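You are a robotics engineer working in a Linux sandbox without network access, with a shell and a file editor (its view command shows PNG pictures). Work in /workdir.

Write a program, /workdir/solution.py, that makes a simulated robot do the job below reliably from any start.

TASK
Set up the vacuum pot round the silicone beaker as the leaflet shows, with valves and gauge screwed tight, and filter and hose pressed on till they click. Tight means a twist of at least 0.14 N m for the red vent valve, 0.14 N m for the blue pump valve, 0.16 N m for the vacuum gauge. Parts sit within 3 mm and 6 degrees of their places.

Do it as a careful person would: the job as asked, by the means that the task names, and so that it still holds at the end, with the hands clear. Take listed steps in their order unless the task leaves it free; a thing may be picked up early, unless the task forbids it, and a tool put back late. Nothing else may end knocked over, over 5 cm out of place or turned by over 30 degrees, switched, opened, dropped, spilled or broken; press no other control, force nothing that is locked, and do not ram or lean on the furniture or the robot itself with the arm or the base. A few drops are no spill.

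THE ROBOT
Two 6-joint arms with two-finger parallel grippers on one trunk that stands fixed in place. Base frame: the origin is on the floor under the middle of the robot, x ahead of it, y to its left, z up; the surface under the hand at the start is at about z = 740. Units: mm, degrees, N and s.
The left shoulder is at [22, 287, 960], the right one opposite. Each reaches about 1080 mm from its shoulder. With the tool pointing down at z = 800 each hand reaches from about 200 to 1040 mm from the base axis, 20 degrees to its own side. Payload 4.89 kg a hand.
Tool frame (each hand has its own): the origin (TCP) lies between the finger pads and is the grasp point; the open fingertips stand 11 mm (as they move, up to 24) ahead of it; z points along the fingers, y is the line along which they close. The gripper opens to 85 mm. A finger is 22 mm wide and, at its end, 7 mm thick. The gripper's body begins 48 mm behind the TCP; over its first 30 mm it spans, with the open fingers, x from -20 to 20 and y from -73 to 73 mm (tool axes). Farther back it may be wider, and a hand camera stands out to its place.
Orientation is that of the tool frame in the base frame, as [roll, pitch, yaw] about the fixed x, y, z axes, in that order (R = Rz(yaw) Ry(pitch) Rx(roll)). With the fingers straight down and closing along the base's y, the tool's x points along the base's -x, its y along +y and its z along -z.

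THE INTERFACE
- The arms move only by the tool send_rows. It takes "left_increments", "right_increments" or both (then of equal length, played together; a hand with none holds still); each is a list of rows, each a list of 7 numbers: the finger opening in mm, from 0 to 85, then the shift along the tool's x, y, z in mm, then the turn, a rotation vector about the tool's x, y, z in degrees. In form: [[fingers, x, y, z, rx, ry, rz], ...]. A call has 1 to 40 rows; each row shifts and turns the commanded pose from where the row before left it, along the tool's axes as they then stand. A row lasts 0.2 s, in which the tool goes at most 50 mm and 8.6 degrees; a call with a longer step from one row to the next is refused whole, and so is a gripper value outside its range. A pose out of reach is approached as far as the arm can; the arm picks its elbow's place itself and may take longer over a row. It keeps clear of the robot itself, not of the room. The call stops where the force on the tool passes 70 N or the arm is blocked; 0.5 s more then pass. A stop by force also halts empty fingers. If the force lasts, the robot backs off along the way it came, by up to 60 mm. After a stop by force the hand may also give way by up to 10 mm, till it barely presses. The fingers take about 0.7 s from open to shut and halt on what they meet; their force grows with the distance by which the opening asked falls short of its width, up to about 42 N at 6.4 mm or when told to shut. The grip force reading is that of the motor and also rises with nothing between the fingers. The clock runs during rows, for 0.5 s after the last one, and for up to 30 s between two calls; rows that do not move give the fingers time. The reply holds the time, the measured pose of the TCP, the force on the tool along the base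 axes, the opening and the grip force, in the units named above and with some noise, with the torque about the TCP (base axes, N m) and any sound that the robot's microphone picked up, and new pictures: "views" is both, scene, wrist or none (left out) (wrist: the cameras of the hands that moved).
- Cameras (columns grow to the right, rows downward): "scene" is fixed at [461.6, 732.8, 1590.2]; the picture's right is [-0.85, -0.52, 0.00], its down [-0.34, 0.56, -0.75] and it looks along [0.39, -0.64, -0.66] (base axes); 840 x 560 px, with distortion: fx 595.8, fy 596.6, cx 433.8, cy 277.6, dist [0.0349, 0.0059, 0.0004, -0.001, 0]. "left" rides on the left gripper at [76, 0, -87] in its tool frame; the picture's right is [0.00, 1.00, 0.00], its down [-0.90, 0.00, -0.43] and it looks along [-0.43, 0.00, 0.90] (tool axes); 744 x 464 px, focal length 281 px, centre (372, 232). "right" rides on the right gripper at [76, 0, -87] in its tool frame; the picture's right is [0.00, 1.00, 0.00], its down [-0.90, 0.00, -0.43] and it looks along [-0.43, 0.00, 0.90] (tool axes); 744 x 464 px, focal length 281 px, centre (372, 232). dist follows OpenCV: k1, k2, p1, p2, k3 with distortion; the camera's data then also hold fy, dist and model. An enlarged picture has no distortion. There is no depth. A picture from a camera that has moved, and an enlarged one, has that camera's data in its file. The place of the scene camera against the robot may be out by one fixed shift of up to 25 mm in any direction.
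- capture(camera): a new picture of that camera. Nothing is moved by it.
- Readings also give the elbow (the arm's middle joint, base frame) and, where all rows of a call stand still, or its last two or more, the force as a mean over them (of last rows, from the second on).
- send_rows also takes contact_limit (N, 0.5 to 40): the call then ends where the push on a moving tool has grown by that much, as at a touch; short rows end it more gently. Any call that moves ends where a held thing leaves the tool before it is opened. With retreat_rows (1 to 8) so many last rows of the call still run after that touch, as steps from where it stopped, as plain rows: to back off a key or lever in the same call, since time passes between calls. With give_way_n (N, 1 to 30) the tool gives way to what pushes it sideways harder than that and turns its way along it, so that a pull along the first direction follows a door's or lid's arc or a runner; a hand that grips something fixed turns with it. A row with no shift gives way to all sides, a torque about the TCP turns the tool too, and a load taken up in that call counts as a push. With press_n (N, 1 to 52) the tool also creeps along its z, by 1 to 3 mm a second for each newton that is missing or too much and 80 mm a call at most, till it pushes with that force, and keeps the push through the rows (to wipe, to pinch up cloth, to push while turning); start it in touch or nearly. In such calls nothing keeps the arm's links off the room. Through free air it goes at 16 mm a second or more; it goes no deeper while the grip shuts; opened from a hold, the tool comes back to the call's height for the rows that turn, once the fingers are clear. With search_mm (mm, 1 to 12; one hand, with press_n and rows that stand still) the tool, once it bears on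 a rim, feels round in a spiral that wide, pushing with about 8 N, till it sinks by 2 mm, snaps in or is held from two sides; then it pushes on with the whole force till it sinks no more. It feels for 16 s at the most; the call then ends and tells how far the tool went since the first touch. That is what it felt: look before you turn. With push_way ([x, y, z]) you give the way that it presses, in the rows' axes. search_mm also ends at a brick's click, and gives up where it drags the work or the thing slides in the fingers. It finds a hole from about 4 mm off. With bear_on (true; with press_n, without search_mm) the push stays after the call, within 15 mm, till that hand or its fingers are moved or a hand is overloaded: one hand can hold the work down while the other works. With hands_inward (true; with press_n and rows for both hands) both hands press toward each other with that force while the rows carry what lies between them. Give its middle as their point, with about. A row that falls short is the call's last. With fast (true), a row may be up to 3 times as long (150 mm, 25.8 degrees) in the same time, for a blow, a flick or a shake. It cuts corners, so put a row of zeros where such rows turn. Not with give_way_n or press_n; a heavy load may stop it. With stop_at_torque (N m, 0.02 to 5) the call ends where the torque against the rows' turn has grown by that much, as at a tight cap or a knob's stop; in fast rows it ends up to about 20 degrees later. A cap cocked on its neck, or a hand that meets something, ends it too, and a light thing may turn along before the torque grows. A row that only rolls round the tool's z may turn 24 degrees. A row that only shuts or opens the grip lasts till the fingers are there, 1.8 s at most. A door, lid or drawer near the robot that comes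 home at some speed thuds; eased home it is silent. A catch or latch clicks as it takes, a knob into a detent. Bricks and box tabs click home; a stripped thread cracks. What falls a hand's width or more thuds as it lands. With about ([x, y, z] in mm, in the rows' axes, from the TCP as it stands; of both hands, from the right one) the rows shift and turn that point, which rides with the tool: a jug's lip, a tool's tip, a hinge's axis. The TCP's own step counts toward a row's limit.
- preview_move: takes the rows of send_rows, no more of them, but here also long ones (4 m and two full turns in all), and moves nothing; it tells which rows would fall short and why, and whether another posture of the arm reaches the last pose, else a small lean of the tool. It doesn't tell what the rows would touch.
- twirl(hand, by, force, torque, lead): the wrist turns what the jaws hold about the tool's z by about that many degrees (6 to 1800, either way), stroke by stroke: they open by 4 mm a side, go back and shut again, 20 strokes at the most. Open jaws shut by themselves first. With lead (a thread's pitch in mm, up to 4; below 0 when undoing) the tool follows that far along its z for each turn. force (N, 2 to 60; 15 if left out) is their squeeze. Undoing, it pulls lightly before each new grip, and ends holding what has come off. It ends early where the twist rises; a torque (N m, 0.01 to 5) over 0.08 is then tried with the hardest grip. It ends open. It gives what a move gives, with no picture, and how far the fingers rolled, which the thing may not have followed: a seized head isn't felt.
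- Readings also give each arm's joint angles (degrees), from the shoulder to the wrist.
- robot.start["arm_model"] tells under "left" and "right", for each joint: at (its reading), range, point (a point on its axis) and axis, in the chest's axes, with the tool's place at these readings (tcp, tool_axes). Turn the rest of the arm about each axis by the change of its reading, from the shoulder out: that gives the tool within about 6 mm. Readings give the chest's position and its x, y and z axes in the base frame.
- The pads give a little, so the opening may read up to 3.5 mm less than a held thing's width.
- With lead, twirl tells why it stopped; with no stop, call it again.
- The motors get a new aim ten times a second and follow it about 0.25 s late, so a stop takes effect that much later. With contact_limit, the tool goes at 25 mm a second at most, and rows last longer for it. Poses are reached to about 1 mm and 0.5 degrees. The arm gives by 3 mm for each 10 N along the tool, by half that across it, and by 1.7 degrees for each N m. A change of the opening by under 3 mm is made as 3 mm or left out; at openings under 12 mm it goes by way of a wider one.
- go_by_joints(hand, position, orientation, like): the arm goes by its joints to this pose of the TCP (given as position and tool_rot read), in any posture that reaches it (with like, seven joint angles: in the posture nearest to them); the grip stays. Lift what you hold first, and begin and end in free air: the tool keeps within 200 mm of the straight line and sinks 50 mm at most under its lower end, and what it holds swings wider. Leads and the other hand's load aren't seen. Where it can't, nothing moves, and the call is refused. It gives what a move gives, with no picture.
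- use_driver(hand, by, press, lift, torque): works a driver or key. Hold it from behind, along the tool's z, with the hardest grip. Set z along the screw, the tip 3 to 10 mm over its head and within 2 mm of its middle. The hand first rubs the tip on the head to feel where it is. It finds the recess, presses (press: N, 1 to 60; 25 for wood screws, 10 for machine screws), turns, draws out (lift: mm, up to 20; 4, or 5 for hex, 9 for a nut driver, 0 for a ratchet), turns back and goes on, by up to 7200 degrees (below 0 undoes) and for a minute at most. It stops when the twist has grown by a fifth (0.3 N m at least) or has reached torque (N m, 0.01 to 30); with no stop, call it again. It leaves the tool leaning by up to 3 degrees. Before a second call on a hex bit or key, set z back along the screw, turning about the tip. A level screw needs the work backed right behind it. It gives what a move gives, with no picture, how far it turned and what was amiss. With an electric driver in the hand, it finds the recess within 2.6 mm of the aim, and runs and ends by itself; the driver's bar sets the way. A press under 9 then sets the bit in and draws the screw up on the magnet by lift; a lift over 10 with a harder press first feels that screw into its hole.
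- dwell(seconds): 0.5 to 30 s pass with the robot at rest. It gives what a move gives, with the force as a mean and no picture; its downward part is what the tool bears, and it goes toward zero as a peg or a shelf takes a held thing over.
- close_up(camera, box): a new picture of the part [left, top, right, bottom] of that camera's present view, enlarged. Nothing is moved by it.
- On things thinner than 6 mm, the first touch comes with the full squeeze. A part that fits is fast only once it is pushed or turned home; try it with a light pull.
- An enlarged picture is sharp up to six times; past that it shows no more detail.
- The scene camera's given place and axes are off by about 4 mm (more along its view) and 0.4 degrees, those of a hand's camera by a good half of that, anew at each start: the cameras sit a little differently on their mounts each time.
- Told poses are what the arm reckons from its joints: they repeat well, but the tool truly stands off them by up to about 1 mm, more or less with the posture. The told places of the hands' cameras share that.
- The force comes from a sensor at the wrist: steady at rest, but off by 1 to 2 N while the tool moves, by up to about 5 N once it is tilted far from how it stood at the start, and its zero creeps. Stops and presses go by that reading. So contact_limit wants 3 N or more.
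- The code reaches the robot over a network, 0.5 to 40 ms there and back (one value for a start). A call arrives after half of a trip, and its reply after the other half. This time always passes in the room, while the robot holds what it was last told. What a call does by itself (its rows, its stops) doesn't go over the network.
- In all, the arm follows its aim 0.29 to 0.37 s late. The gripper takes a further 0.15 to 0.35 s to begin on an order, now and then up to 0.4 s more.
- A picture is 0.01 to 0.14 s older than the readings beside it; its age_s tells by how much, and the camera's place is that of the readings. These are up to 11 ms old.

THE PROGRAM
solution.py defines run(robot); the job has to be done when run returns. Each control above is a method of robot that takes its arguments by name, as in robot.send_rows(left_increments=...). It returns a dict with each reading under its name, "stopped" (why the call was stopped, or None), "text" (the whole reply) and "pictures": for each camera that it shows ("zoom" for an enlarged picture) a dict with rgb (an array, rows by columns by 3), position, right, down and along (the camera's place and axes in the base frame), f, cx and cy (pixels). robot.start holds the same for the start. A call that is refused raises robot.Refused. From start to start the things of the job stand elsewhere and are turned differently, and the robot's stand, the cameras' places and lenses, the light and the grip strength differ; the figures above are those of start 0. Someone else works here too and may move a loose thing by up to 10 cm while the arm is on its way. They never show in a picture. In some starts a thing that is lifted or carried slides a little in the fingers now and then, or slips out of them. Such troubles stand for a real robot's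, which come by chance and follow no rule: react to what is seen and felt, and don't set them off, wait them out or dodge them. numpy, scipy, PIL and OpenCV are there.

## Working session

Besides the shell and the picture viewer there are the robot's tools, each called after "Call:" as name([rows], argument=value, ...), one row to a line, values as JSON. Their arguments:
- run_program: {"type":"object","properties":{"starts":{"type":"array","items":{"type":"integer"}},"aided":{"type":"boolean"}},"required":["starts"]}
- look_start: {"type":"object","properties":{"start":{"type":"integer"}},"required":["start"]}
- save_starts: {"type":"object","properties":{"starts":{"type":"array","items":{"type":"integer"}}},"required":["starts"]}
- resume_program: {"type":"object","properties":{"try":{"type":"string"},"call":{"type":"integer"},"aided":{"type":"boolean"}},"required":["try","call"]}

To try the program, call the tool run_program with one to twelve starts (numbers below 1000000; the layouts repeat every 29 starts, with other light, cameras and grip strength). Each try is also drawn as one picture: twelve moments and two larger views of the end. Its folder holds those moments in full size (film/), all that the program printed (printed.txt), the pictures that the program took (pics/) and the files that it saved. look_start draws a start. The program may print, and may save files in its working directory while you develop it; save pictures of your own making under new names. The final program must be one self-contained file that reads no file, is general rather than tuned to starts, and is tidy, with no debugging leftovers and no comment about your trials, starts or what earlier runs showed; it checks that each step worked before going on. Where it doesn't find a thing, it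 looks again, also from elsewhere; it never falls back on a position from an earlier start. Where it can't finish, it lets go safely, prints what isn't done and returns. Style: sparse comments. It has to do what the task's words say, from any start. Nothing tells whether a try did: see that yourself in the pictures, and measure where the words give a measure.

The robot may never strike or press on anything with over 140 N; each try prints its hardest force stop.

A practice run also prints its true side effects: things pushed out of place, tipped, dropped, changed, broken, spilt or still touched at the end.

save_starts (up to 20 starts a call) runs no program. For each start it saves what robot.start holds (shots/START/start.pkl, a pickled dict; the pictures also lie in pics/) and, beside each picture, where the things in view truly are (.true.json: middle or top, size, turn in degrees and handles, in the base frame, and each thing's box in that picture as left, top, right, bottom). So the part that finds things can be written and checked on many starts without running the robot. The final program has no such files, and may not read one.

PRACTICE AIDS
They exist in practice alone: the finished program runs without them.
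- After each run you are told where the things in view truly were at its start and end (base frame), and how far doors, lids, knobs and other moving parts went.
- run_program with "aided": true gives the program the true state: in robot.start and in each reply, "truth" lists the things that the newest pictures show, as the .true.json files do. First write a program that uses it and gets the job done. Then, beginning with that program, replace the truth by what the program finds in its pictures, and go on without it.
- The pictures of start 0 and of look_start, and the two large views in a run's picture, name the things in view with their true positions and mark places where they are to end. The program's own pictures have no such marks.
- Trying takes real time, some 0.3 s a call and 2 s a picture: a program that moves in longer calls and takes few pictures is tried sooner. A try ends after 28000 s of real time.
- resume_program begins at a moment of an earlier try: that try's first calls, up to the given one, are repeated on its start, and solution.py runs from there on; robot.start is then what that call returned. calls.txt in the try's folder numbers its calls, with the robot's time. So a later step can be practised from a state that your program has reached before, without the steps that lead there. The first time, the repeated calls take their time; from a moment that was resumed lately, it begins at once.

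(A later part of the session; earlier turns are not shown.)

View /workdir/v/b.png

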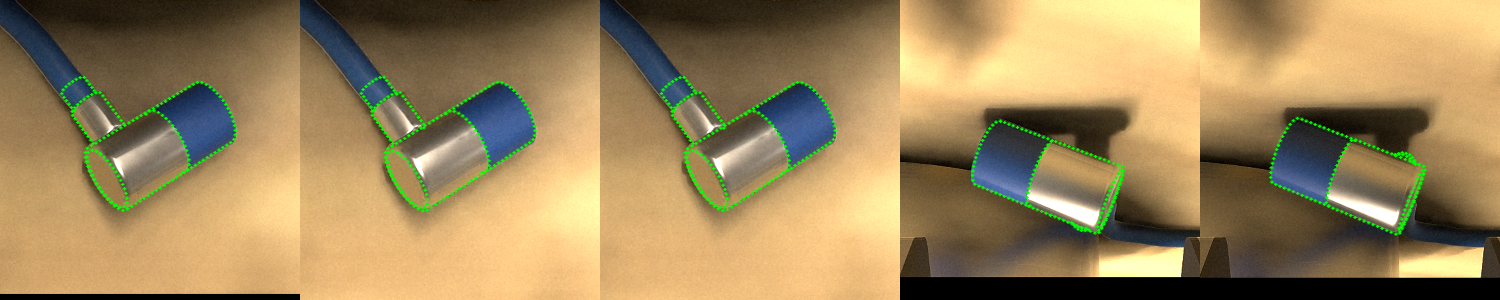

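```bash
cd /workdir; ls; wc -l src/*; cat mk.sh; cat src/a_geometry.py src/b_shapes.py src/c_arm.py
```

```text
__pycache__
dev
mk.sh
pics
runs
shots
solution.py
src
start0
v
   170 src/a_geometry.py
   143 src/b_shapes.py
   209 src/c_arm.py
   270 src/d_vision.py
   258 src/e_search.py
   158 src/f_scene.py
   373 src/g_plan.py
   759 src/h_job.py
  2340 total
#!/bin/sh
cd /workdir; cat src/[a-h]_*.py > solution.py; [ "$1" = clean ] || cat dev/trace.py $2 >> solution.py; python -m py_compile solution.py && wc -l solution.py
"""Sets up the vacuum pot: beaker, gasket, lid, valves, gauge, filter and hose.

Units are mm, degrees, N and N m. Poses are 4 x 4 matrices in the base frame. A part's own
frame has its origin in the middle of its foot and its z along its axis.
"""
from collections import Counter
from contextlib import suppress
from dataclasses import dataclass, replace
from itertools import islice, product

import cv2
import numpy as np
from scipy.spatial import KDTree
from scipy.spatial.distance import cdist
from scipy.spatial.transform import Rotation

X, Y, Z = np.eye(3)
NO_SPHERES = np.zeros((0, 4))


class Trouble(Exception):
    """A step did not work."""
    weight = 2


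class Moved(Trouble):
    """A thing has been found away from where it was."""
    weight = 1


class Lost(Trouble):
    """A thing doesn't show anywhere."""
    weight = 9


# ---------------------------------------------------------------- geometry

def unit(v):
    return v / np.linalg.norm(v, axis=-1, keepdims=True)


def length(v):
    return float(np.linalg.norm(v))


def heading(angle):
    a = np.radians(angle)
    return np.stack([np.cos(a), np.sin(a), 0 * a], -1)


def azimuth(v):
    return np.degrees(np.arctan2(v[..., 1], v[..., 0]))


def wrap(angle):
    return (angle + 180) % 360 - 180


def angle_between(a, b):
    return np.degrees(np.arccos(np.clip(unit(a) @ unit(b), -1, 1)))


def turn(vector):
    return Rotation.from_rotvec(vector, degrees=True).as_matrix()


def turn_vector(R):
    return Rotation.from_matrix(R).as_rotvec(degrees=True)


def pose(R, point):
    T = np.zeros(np.broadcast_shapes(np.shape(R)[:-2], np.shape(point)[:-1]) + (4, 4))
    T[..., :3, :3], T[..., :3, 3], T[..., 3, 3] = R, point, 1
    return T


def upright(point, yaw=0.0):
    return pose(turn(np.multiply.outer(yaw, Z)), point)


def shifted(T, by):
    return pose(T[..., :3, :3], T[..., :3, 3] + by)


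def backed(T, distance):
    return shifted(T, -distance * T[..., :3, 2])


def about(point, vector):
    R = turn(vector)
    return pose(R, point - R @ point)


def apply(T, points):
    return points @ T[:3, :3].T + T[:3, 3]


def leaning(towards, lean, camera_high=True):
    """Tool orientation with the wrist leaning towards an azimuth."""
    out, sin, cos = heading(towards), np.sin(np.radians(lean)), np.cos(np.radians(lean))
    z = -out * sin - Z * cos
    x = (Z * sin - out * cos) * (1 if camera_high else -1)
    return np.c_[x, np.cross(z, x), z]


def between(A, B, step, swing, laps=0):
    """Poses from A to B; the turn about the vertical is made as such, so level things stay level."""
    qz, qw = Rotation.from_matrix(B[:3, :3] @ A[:3, :3].T).as_quat()[2:]
    yaw = wrap(2 * np.degrees(np.arctan2(qz, qw))) + 360 * laps
    rest = turn_vector(A[:3, :3].T @ turn(-yaw * Z) @ B[:3, :3])
    way = B[:3, 3] - A[:3, 3]
    rate = np.hypot(yaw, length(rest)) + abs(rest @ A[2, :3])
    count = int(np.ceil(max(1, length(way) / step, rate / swing)))
    t = np.arange(1, count + 1)[:, None] / count
    return pose(turn(t * yaw * Z) @ A[:3, :3] @ turn(t * rest), A[:3, 3] + t * way)


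# ---------------------------------------------------------------- the hand's shape

def fingertip(opening):
    """How far the fingertips stand ahead of the TCP."""
    return np.sqrt(57.15 ** 2 - (opening / 2 - 6) ** 2) - 32.83


def hand_boxes(opening):
    """Low and high corners in the tool frame, for the half of the hand with y > 0."""
    gap, tip = opening / 2, fingertip(opening)
    return np.array([
        [[-11, gap, tip - 38], [11, gap + 7, tip]],
        [[-11, gap, tip - 45], [11, gap + 14, tip - 7]],
        [[-15, gap, tip - 60], [15, gap + 31, tip - 44]],
        [[-19, 0, -58], [19, min(gap + 42, 78), min(tip - 58, -44)]],
        [[-21, 0, -100], [21, 75, -55]],
        [[-38, 0, -150], [38, 42, -100]],
        [[66, 0, -122], [100, 15, -89]],
        [[38, 0, -134], [75, 8, -108]],
        [[-58, 0, -128], [-32, 15, -88]]])


def corners(boxes):
    return np.stack([boxes[..., choice, [0, 1, 2]] for choice in product((0, 1), repeat=3)], -2)


def box_distance(points, low, high):
    x, y, z = (np.maximum(low[..., i] - points[..., i], points[..., i] - high[..., i]) for i in range(3))
    deepest = np.maximum(np.maximum(x, y), z)
    return np.where(deepest < 0, deepest, np.sqrt(np.maximum(x, 0) ** 2 + np.maximum(y, 0) ** 2 + np.maximum(z, 0) ** 2))


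def hand_distance(points, opening):
    """Of points in the tool frame."""
    boxes, folded = np.float32(hand_boxes(opening)), np.float32([points[:, 0], abs(points[:, 1]), points[:, 2]]).T
    return box_distance(folded, boxes[:, :1], boxes[:, 1:]).min(0)


def hands_gap(first, second):
    """The room between two hands, each given as pose and opening; more is asked far from the fingertips."""
    gaps = []
    for (A, opening_a), (B, opening_b) in ((first, second), (second, first)):
        low, high = hand_boxes(opening_a).transpose(1, 0, 2)
        half = np.vstack([low + (high - low) * share for share in product(np.linspace(0, 1, 5), repeat=3)])
        points = np.vstack([half, half * [1, -1, 1]])
        gaps.append(hand_distance(apply(np.linalg.inv(B) @ A, points), opening_b) - 0.06 * np.linalg.norm(points, axis=1))
    return np.min(gaps)


def segment_distance(points, a, b):
    d, v = (b - a)[:, :, None], np.swapaxes(points, -1, -2) - a[:, :, None]
    t = np.clip((v * d).sum(1) / (d * d).sum(1), 0, 1)
    return np.sqrt(((v - t[:, None] * d) ** 2).sum(1))


# ---------------------------------------------------------------- the parts' shapes

@dataclass
class Solid:
    """A cone's frustum from a to b, perhaps with a bore; paint names its colour, if it has a plain one."""
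    a: np.ndarray
    b: np.ndarray
    ra: float
    rb: float
    paint: str = ""
    bore: float = 0.0
    rim: bool = True
    opaque: bool = True
    ball: float = 0.0  # radius of the spheres that stand for a wall with room on both sides

    def circle(self, end, radius, count):
        axis = unit(self.b - self.a)
        first = unit(np.cross(axis, Y if abs(axis[1]) < 0.9 else X))
        return end + radius * heading(np.arange(count) * 360 / count)[:, :2] @ [first, np.cross(axis, first)]

    def hull_points(self):
        return np.vstack([self.circle(self.a, self.ra, 64), self.circle(self.b, self.rb, 64)])

    def spheres(self):
        outer, span = max(self.ra, self.rb), length(self.b - self.a)
        size = min(outer, max(span / 2, 3), 0.25 * outer + 1.5, 5 if self.bore else 10)
        found = []
        for t in np.linspace(min(size / span, 0.5), max(1 - size / span, 0.5), int(np.ceil(span / (1.5 * size)))):
            radius = self.ra + t * (self.rb - self.ra) - (self.ball or size)
            for r in np.arange(radius, self.bore - 0.01, -2.5 * size) if radius > self.bore else [max(radius, 0)]:
                found.append(self.circle(self.a + t * (self.b - self.a), r, int(4 * r / size) + 1))
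        points = np.vstack(found)
        return np.c_[points, np.full(len(points), self.ball or size)]


def post(low, high, radius, paint="", top=None, at=0 * Z, **more):
    return Solid(at + low * Z, at + high * Z, radius, top or radius, paint, **more)


def handle(side):
    bends = np.array([[83, -27, 72], [108, -26, 72], [114, -19, 72], [114, 19, 72], [108, 26, 72], [83, 27, 72]])
    return [Solid(a, b, 3.3, 3.3) for a, b in zip(bends * [side, 1, 1], bends[1:] * [side, 1, 1])]


def port(paint, at):
    return [post(15, 18.1, 14.9, paint, at=at), post(18.1, 25, 4.3, "brass", at=at)]


def valve(paint):
    return [post(0, 11.2, 9.9, "brass"), post(13.4, 35.2, 13.45, paint), post(35.2, 39.5, 8),
            post(39.5, 51.6, 4.5, "brass"), post(51.6, 54, 4.5, "brass", top=2.6)]


PORTS = {"red": -60 * X, "blue": 60 * X}
COUPLER_BODY = [post(0, 15.7, 9.25, "blue"), post(15.7, 35.3, 9.3), post(35.1, 35.3, 8.4)]
BARB = Solid(np.array([9.3, 0, 27.5]), np.array([20, 0, 27.5]), 4.7, 4.7)
SHAPES = {
    "pot": [post(3, 100.5, 85, bore=83, rim=False, ball=2), post(100.5, 102, 88.5, bore=83), post(8, 17.5, 31, bore=25),
            *handle(1), *handle(-1)],
    "beaker": [post(0, 78.5, 23.5, top=27.1, bore=26.6, rim=False), post(78.5, 80, 28.5, bore=26.7),
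               post(41.5, 42, 24, "blue", opaque=False)],
    "gasket": [post(0, 18, 96.5, "red", bore=91.3), post(7, 11, 91.3, bore=79.8)],
    "lid": [post(2, 15, 88.4, opaque=False), post(15, 35, 15.7), post(35, 42, 4.3, "brass"),
            *port("red", PORTS["red"]), *port("blue", PORTS["blue"])],
    "red valve": valve("red"),
    "blue valve": valve("blue"),
    "gauge": [post(0, 11, 9.9, "brass"), post(18.8, 34, 23.2), post(34, 39, 23.5, bore=21.1)],
    "filter": [post(0, 16.3, 9.25, "red"), post(16.3, 20.2, 9.5, "bronze"), post(20.2, 36, 8.65, "bronze", top=7.35)],
    "coupler": [*COUPLER_BODY, BARB, Solid(BARB.b, BARB.b + 6 * X, 3.7, 3.7, "blue")],
}
GASKET_UNDER_LID = [post(0, 18, 96.5, "redder")]
# For each part in the leaflet's order: what it goes on, and where in that part's frame.
SEATS = {
    "beaker": ("pot", 8 * Z),
    "gasket": ("pot", 95 * Z),
    "lid": ("gasket", 11 * Z),
    "red valve": ("lid", PORTS["red"] + 17.6 * Z),
    "blue valve": ("lid", PORTS["blue"] + 17.6 * Z),
    "gauge": ("lid", 35 * Z),
    "filter": ("red valve", 39.7 * Z),
    "coupler": ("blue valve", 39.7 * Z),
}
LYING = ("red valve", "blue valve", "filter", "coupler")
# The angles of its axis from the vertical at which a part can come to rest when it doesn't stand.
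TILTS = {"beaker": [86.4], "gauge": [54.7, 90, 178], **dict.fromkeys(LYING, [90])}
SPHERES = {name: np.vstack([solid.spheres() for solid in solids]) for name, solids in SHAPES.items()}
HOSE_END = np.linspace([35, 0, 26, 7], [110, 0, -5, 40], 6)  # spheres round where the hose may hang from the coupler


def placed(spheres, T):
    return np.c_[apply(T, spheres[:, :3]), spheres[:, 3]]


def spheres_of(name, T):
    return placed(SPHERES[name], T)


def height_of(name):
    return max(solid.b[2] for solid in SHAPES[name])


def radius_of(name):
    return max(solid.rb for solid in SHAPES[name])


def middle_of(name, T):
    return apply(T, height_of(name) / 2 * Z)


def points_round(name, T, margin):
    """The corners of a box round the part."""
    centres, radii = np.split(spheres_of(name, T), [3], 1)
    return corners(np.array([(centres - radii).min(0) - margin, (centres + radii).max(0) + margin]))


def distance_between(name, A, B):
    marks = np.array([0 * Z, height_of(name) * Z, {"pot": 30, "lid": 30, "coupler": 8}.get(name, 0) * X])
    return np.linalg.norm(apply(A, marks) - apply(B, marks), axis=1).max()


def foot_height(name, R):
    """How high the part's origin is over the top that it rests on."""
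    return -min((solid.hull_points() @ R[2]).min() for solid in SHAPES[name])


def laid(name, R, spot, mark):
    """The part resting in that orientation, with a mark on its axis over the spot."""
    return pose(R, spot - mark * R[:, 2] * [1, 1, 0] + foot_height(name, R) * Z)


def stands(T):
    return T[2, 2] > 0.9999


def tumbled(name, T):
    return name not in LYING and not stands(T)


def resting(name, T):
    """The frame that a grasp follows: the part's own or, for a small one that lies, a level one."""
    return upright(T[:3, 3], azimuth(T[:3, 2])) if name in LYING and not stands(T) else T


# ---------------------------------------------------------------- arms

UPPER_ARM, FOREARM, WRIST_OFFSET, WRIST_LINK, HAND_LENGTH = 425.0, 392.0, 134.0, 100.0, 242.1
JOINT_LOW = np.array([-160, -80, 12, -55, 22, -171])
JOINT_HIGH = np.array([160, 105, 150, 255, 141, 171])


@dataclass
class Room:
    """What an arm has to keep clear of: the table top and spheres (x, y, z, radius)."""
    table: float
    spheres: np.ndarray


class Arm:
    def __init__(self, robot, name):
        self.robot, self.name = robot, name
        self.side = 1 if name == "left" else -1
        self.base = np.add(robot.start["chest position"], robot.start["arm_model"][name]["point"][0])
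        self.reply = robot.start
        self.aim = self.home = self.pose
        self.opening = min(85.0, self.width)
        self.load = NO_SPHERES
        self.sounds = ""
        self.parking = pose(leaning(90 * self.side, 25), np.array([600, 520 * self.side, 1200]))

    def reading(self, what):
        return np.asarray(self.reply[f"{self.name}_{what}"], float)

    @property
    def pose(self):
        return pose(Rotation.from_euler("xyz", self.reading("tool_rot"), degrees=True).as_matrix(),
                    self.reading("position"))

    @property
    def parked(self):
        return length((self.aim - self.parking)[:3] * [100, 100, 100, 1]) < 20

    @property
    def clicked(self):
        return max(self.sounds.rfind("snap"), self.sounds.rfind("click")) > self.sounds.rfind("pop")

    @property
    def width(self):
        return float(self.reading("gripper_width"))

    def solve(self, T):
        """Joint angles, the points elbow to flange, and whether each pose is within reach."""
        x, z = T[:, :3, 0], T[:, :3, 2]
        wrist = T[:, :3, 3] - HAND_LENGTH * z - self.base
        radius = np.maximum(np.hypot(wrist[:, 0], wrist[:, 1]), WRIST_OFFSET)
        pan = azimuth(wrist) + self.side * np.degrees(np.arcsin(WRIST_OFFSET / radius))
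        out, across = heading(pan), heading(pan + 90)
        link = unit(np.cross(z, across) + 1e-9)
        bend = wrist - WRIST_LINK * link
        far, high = (bend * out).sum(1), bend[:, 2]
        cosine = (far ** 2 + high ** 2 - UPPER_ARM ** 2 - FOREARM ** 2) / (2 * UPPER_ARM * FOREARM)
        q3 = np.arccos(np.clip(cosine, -1, 1))
        q2 = np.arctan2(far, high) - np.arctan2(FOREARM * np.sin(q3), UPPER_ARM + FOREARM * np.cos(q3))
        droop = (np.arctan2((link * out).sum(1), link[:, 2]) + np.pi / 2) % (2 * np.pi) - np.pi / 2
        q5 = np.arccos(-self.side * (z * across).sum(1))
        q6 = self.side * np.arctan2((np.cross(link, x) * z).sum(1), -(link * x).sum(1))
        q = np.c_[-self.side * pan, np.degrees(np.c_[q2, q3, q2 + q3 + np.pi / 2 - droop, q5, q6])]
        elbow = UPPER_ARM * (np.sin(q2)[:, None] * out + np.cos(q2)[:, None] * Z)
        chain = np.stack([elbow, bend + self.side * WRIST_OFFSET * across, bend, wrist, wrist + 55 * z], 1)
        reachable = (radius > 300) & (q > JOINT_LOW).all(1) & (q < JOINT_HIGH).all(1)
        camera = T[:, :3, :3] @ [85, 0, -108] + T[:, :3, 3] - self.base
        reachable &= segment_distance(camera[:, None], chain[:, 0], chain[:, 1])[:, 0] > 85
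        return q, chain + self.base, reachable

    def clearance(self, T, room, opening=None, load=NO_SPHERES, tips_to_table=0.0):
        """Least distance of arm, hand and load from the room at each pose; -inf out of reach."""
        _, chain, reachable = self.solve(T)
        result = np.full(len(T), -np.inf)
        if not reachable.any():
            return result
        T, chain = T[reachable], chain[reachable]
        centres, radii = room.spheres[:, :3], room.spheres[:, 3]
        opening = self.width if opening is None else opening
        points = corners(hand_boxes(opening))
        heights = np.concatenate([points, points * [1, -1, 1]], 1) @ T[:, 2, :3].T + T[:, 2, 3] - room.table
        heights[:2] += tips_to_table * (heights[:2] > -3)
        gap = np.minimum(heights.min((0, 1)), chain[:, 1:, 2].min(1) - 65 - room.table)
        if len(load):
            gap = np.minimum(gap, (T[:, 2, :3] @ load[:, :3].T - load[:, 3]).min(1) + T[:, 2, 3] - room.table)
        for i, (tool, links) in enumerate(zip(T, chain)):
            if gap[i] < 0 or not len(radii):
                continue
            near = cdist(tool[None, :3, 3], centres)[0] - radii < 230
            tall = centres[:, 2] + radii > links[:, 2].min() - 110
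            if near.any():
                local = (centres[near] - tool[:3, 3]) @ tool[:3, :3]
                apart = np.vstack([hand_distance(local, opening), cdist(load[:, :3], local) - load[:, 3:]])
                gap[i] = min(gap[i], (apart.min(0) - radii[near]).min())
            if tall.any():
                gap[i] = min(gap[i], (segment_distance(centres[tall], links[:-1], links[1:]) - radii[tall] - 62).min())
        result[reachable] = gap
        return result

    def strain(self, T):
        """Grows as joints near their limits; inf out of reach."""
        q, _, reachable = self.solve(T)
        margin = np.minimum(q - JOINT_LOW, JOINT_HIGH - q)
        return np.where(reachable, ((1 - margin / 20).clip(0) ** 2).sum(1), np.inf)

    def follows(self, path):
        q, _, reachable = self.solve(path)
        return reachable[1:].all() and abs(np.diff(q, axis=0)).max(initial=0) < 40

    def send(self, rows, **options):
        rows = [[float(v) for v in row] for row in rows]
        self.reply = self.robot.send_rows(**{f"{self.name}_increments": rows}, **options)
        self.sounds += "".join(line for line in self.reply["text"].splitlines() if "heard" in line)
        return not self.reply["stopped"] and "out of reach" not in self.reply["text"]

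    def play(self, path, **options):
        """Runs through the poses; tells whether it got to the last one."""
        for first in range(0, len(path), 40):
            poses, rows = [self.aim], []
            for T in path[first:first + 40]:
                step = np.linalg.inv(poses[-1]) @ T
                shift, swing = step[:3, 3].round(1), turn_vector(step[:3, :3]).round(2)  # as the robot takes them
                poses.append(poses[-1] @ pose(turn(swing), shift))
                rows.append([self.opening, *shift, *swing])
            if not self.send(rows, **options):
                passed = np.concatenate([poses[:1]] + [between(A, B, 0.2, 0.2) for A, B in zip(poses, poses[1:])])
                misses = np.linalg.norm((passed - self.pose)[:, :3] * [40, 40, 40, 1], axis=(1, 2))
                on_line = misses.min() < 4 and "now the measured one" not in self.reply["text"]
                self.aim = passed[misses.argmin()] if on_line else self.pose
                return False
            self.aim = poses[-1]
        return True

    def line(self, goal, step=20.0, **options):
        return self.play(between(self.aim, goal, step, 8.0), **options)

    def rest(self, rows=2):
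        self.send([[self.opening, 0, 0, 0, 0, 0, 0]] * rows)

    def settle(self):
        """Comes to rest in free air, and goes on from where the tool is measured to be."""
        self.rest()
        self.aim = self.pose

    def grip(self, opening):
        self.opening = opening
        self.rest(1)
        return self.width

    def spheres(self, T):
        chain = np.vstack([self.solve(T[None])[1][0], T[:3, 3]])
        points = np.vstack([np.linspace(a, b, 5) for a, b in zip(chain, chain[1:])])
        return np.c_[points, np.full(len(points), 80)]

    def detours(self, start, goal, table, loaded):
        """Stops on the way from start to goal, the most direct first; a load is kept low."""
        def raised(T, height, inward=0):
            return shifted(T, max(0, table + height - T[2, 3]) * Z + inward * unit((self.base - T[:3, 3]) * [1, 1, 0]))

        way = (goal - start)[:3, 3] * [1, 1, 0]
        if length(way) < 60:
            yield []
        for height, short in product((60, 85, 115), (0, 110, 150, 200, 250)) if loaded else ():
            near = shifted(goal, -min(1, short / max(1, length(way))) * way)
            yield [raised(start, height), shifted(near, (table + height - near[2, 3]) * Z), raised(near, height)]
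        for height, inward in product((190, 215, 240, 300, 140), (0, 50, 120)):
            yield [raised(start, height, inward), raised(goal, height, inward)]
        rng = np.random.default_rng(0)
        for _ in range(200):
            height = rng.uniform(170, 300)
            middle = self.base + rng.uniform(450, 720) * heading(-self.side * rng.uniform(0, 35))
            middle[2] = table + height + 30
            yaw = rng.uniform(-180, 180)
            R = turn(yaw * Z) @ start[:3, :3] if loaded else leaning(yaw, 0)
            up, over = (shifted(raised(T, height, rng.uniform(0, 120)), rng.uniform(-70, 70) * Y) for T in (start, goal))
            yield [up, pose(R, middle), over]

    def route(self, start, goal, detours, room, opening, load, long_turns=True):
        """A clear path by the first of the detours that has one, or None."""
        ends = self.clearance(np.array([start, goal]), room, opening, load)
        if ends[1] == -np.inf:
            return None
        spare = (ends - 1.5).clip(-100)

        def leg(A, B, margin):
            for laps in (0, 1, -1) if long_turns else (0,):
                fine = between(A, B, 15, 5, laps)
                path = fine if len(load) else between(A, B, 45, 8.2, laps)
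                if self.follows(np.concatenate([A[None], path])):
                    away = [np.linalg.norm(fine[:, :3, 3] - end[:3, 3], axis=1) for end in (start, goal)]
                    need = np.minimum(margin, np.minimum(spare[0] + 0.15 * away[0], spare[1] + 0.15 * away[1]))
                    clear = ((self.clearance(fine[::step], room, opening, load) >= need[::step]).all() for step in (-7, 1))
                    return path if all(clear) else None
            return None

        for margin, stops in product((20, 8), detours):
            stops = [T for T, before in zip(stops, [start] + stops) if not np.allclose(T, before) and not np.allclose(T, goal)]
            if stops and not self.solve(np.array(stops))[2].all():
                continue
            legs = []
            for A, B in zip([start] + stops, stops + [goal]):
                legs.append(leg(A, B, margin))
                if legs[-1] is None:
                    break
            else:
                return np.concatenate(legs)
        return None
```

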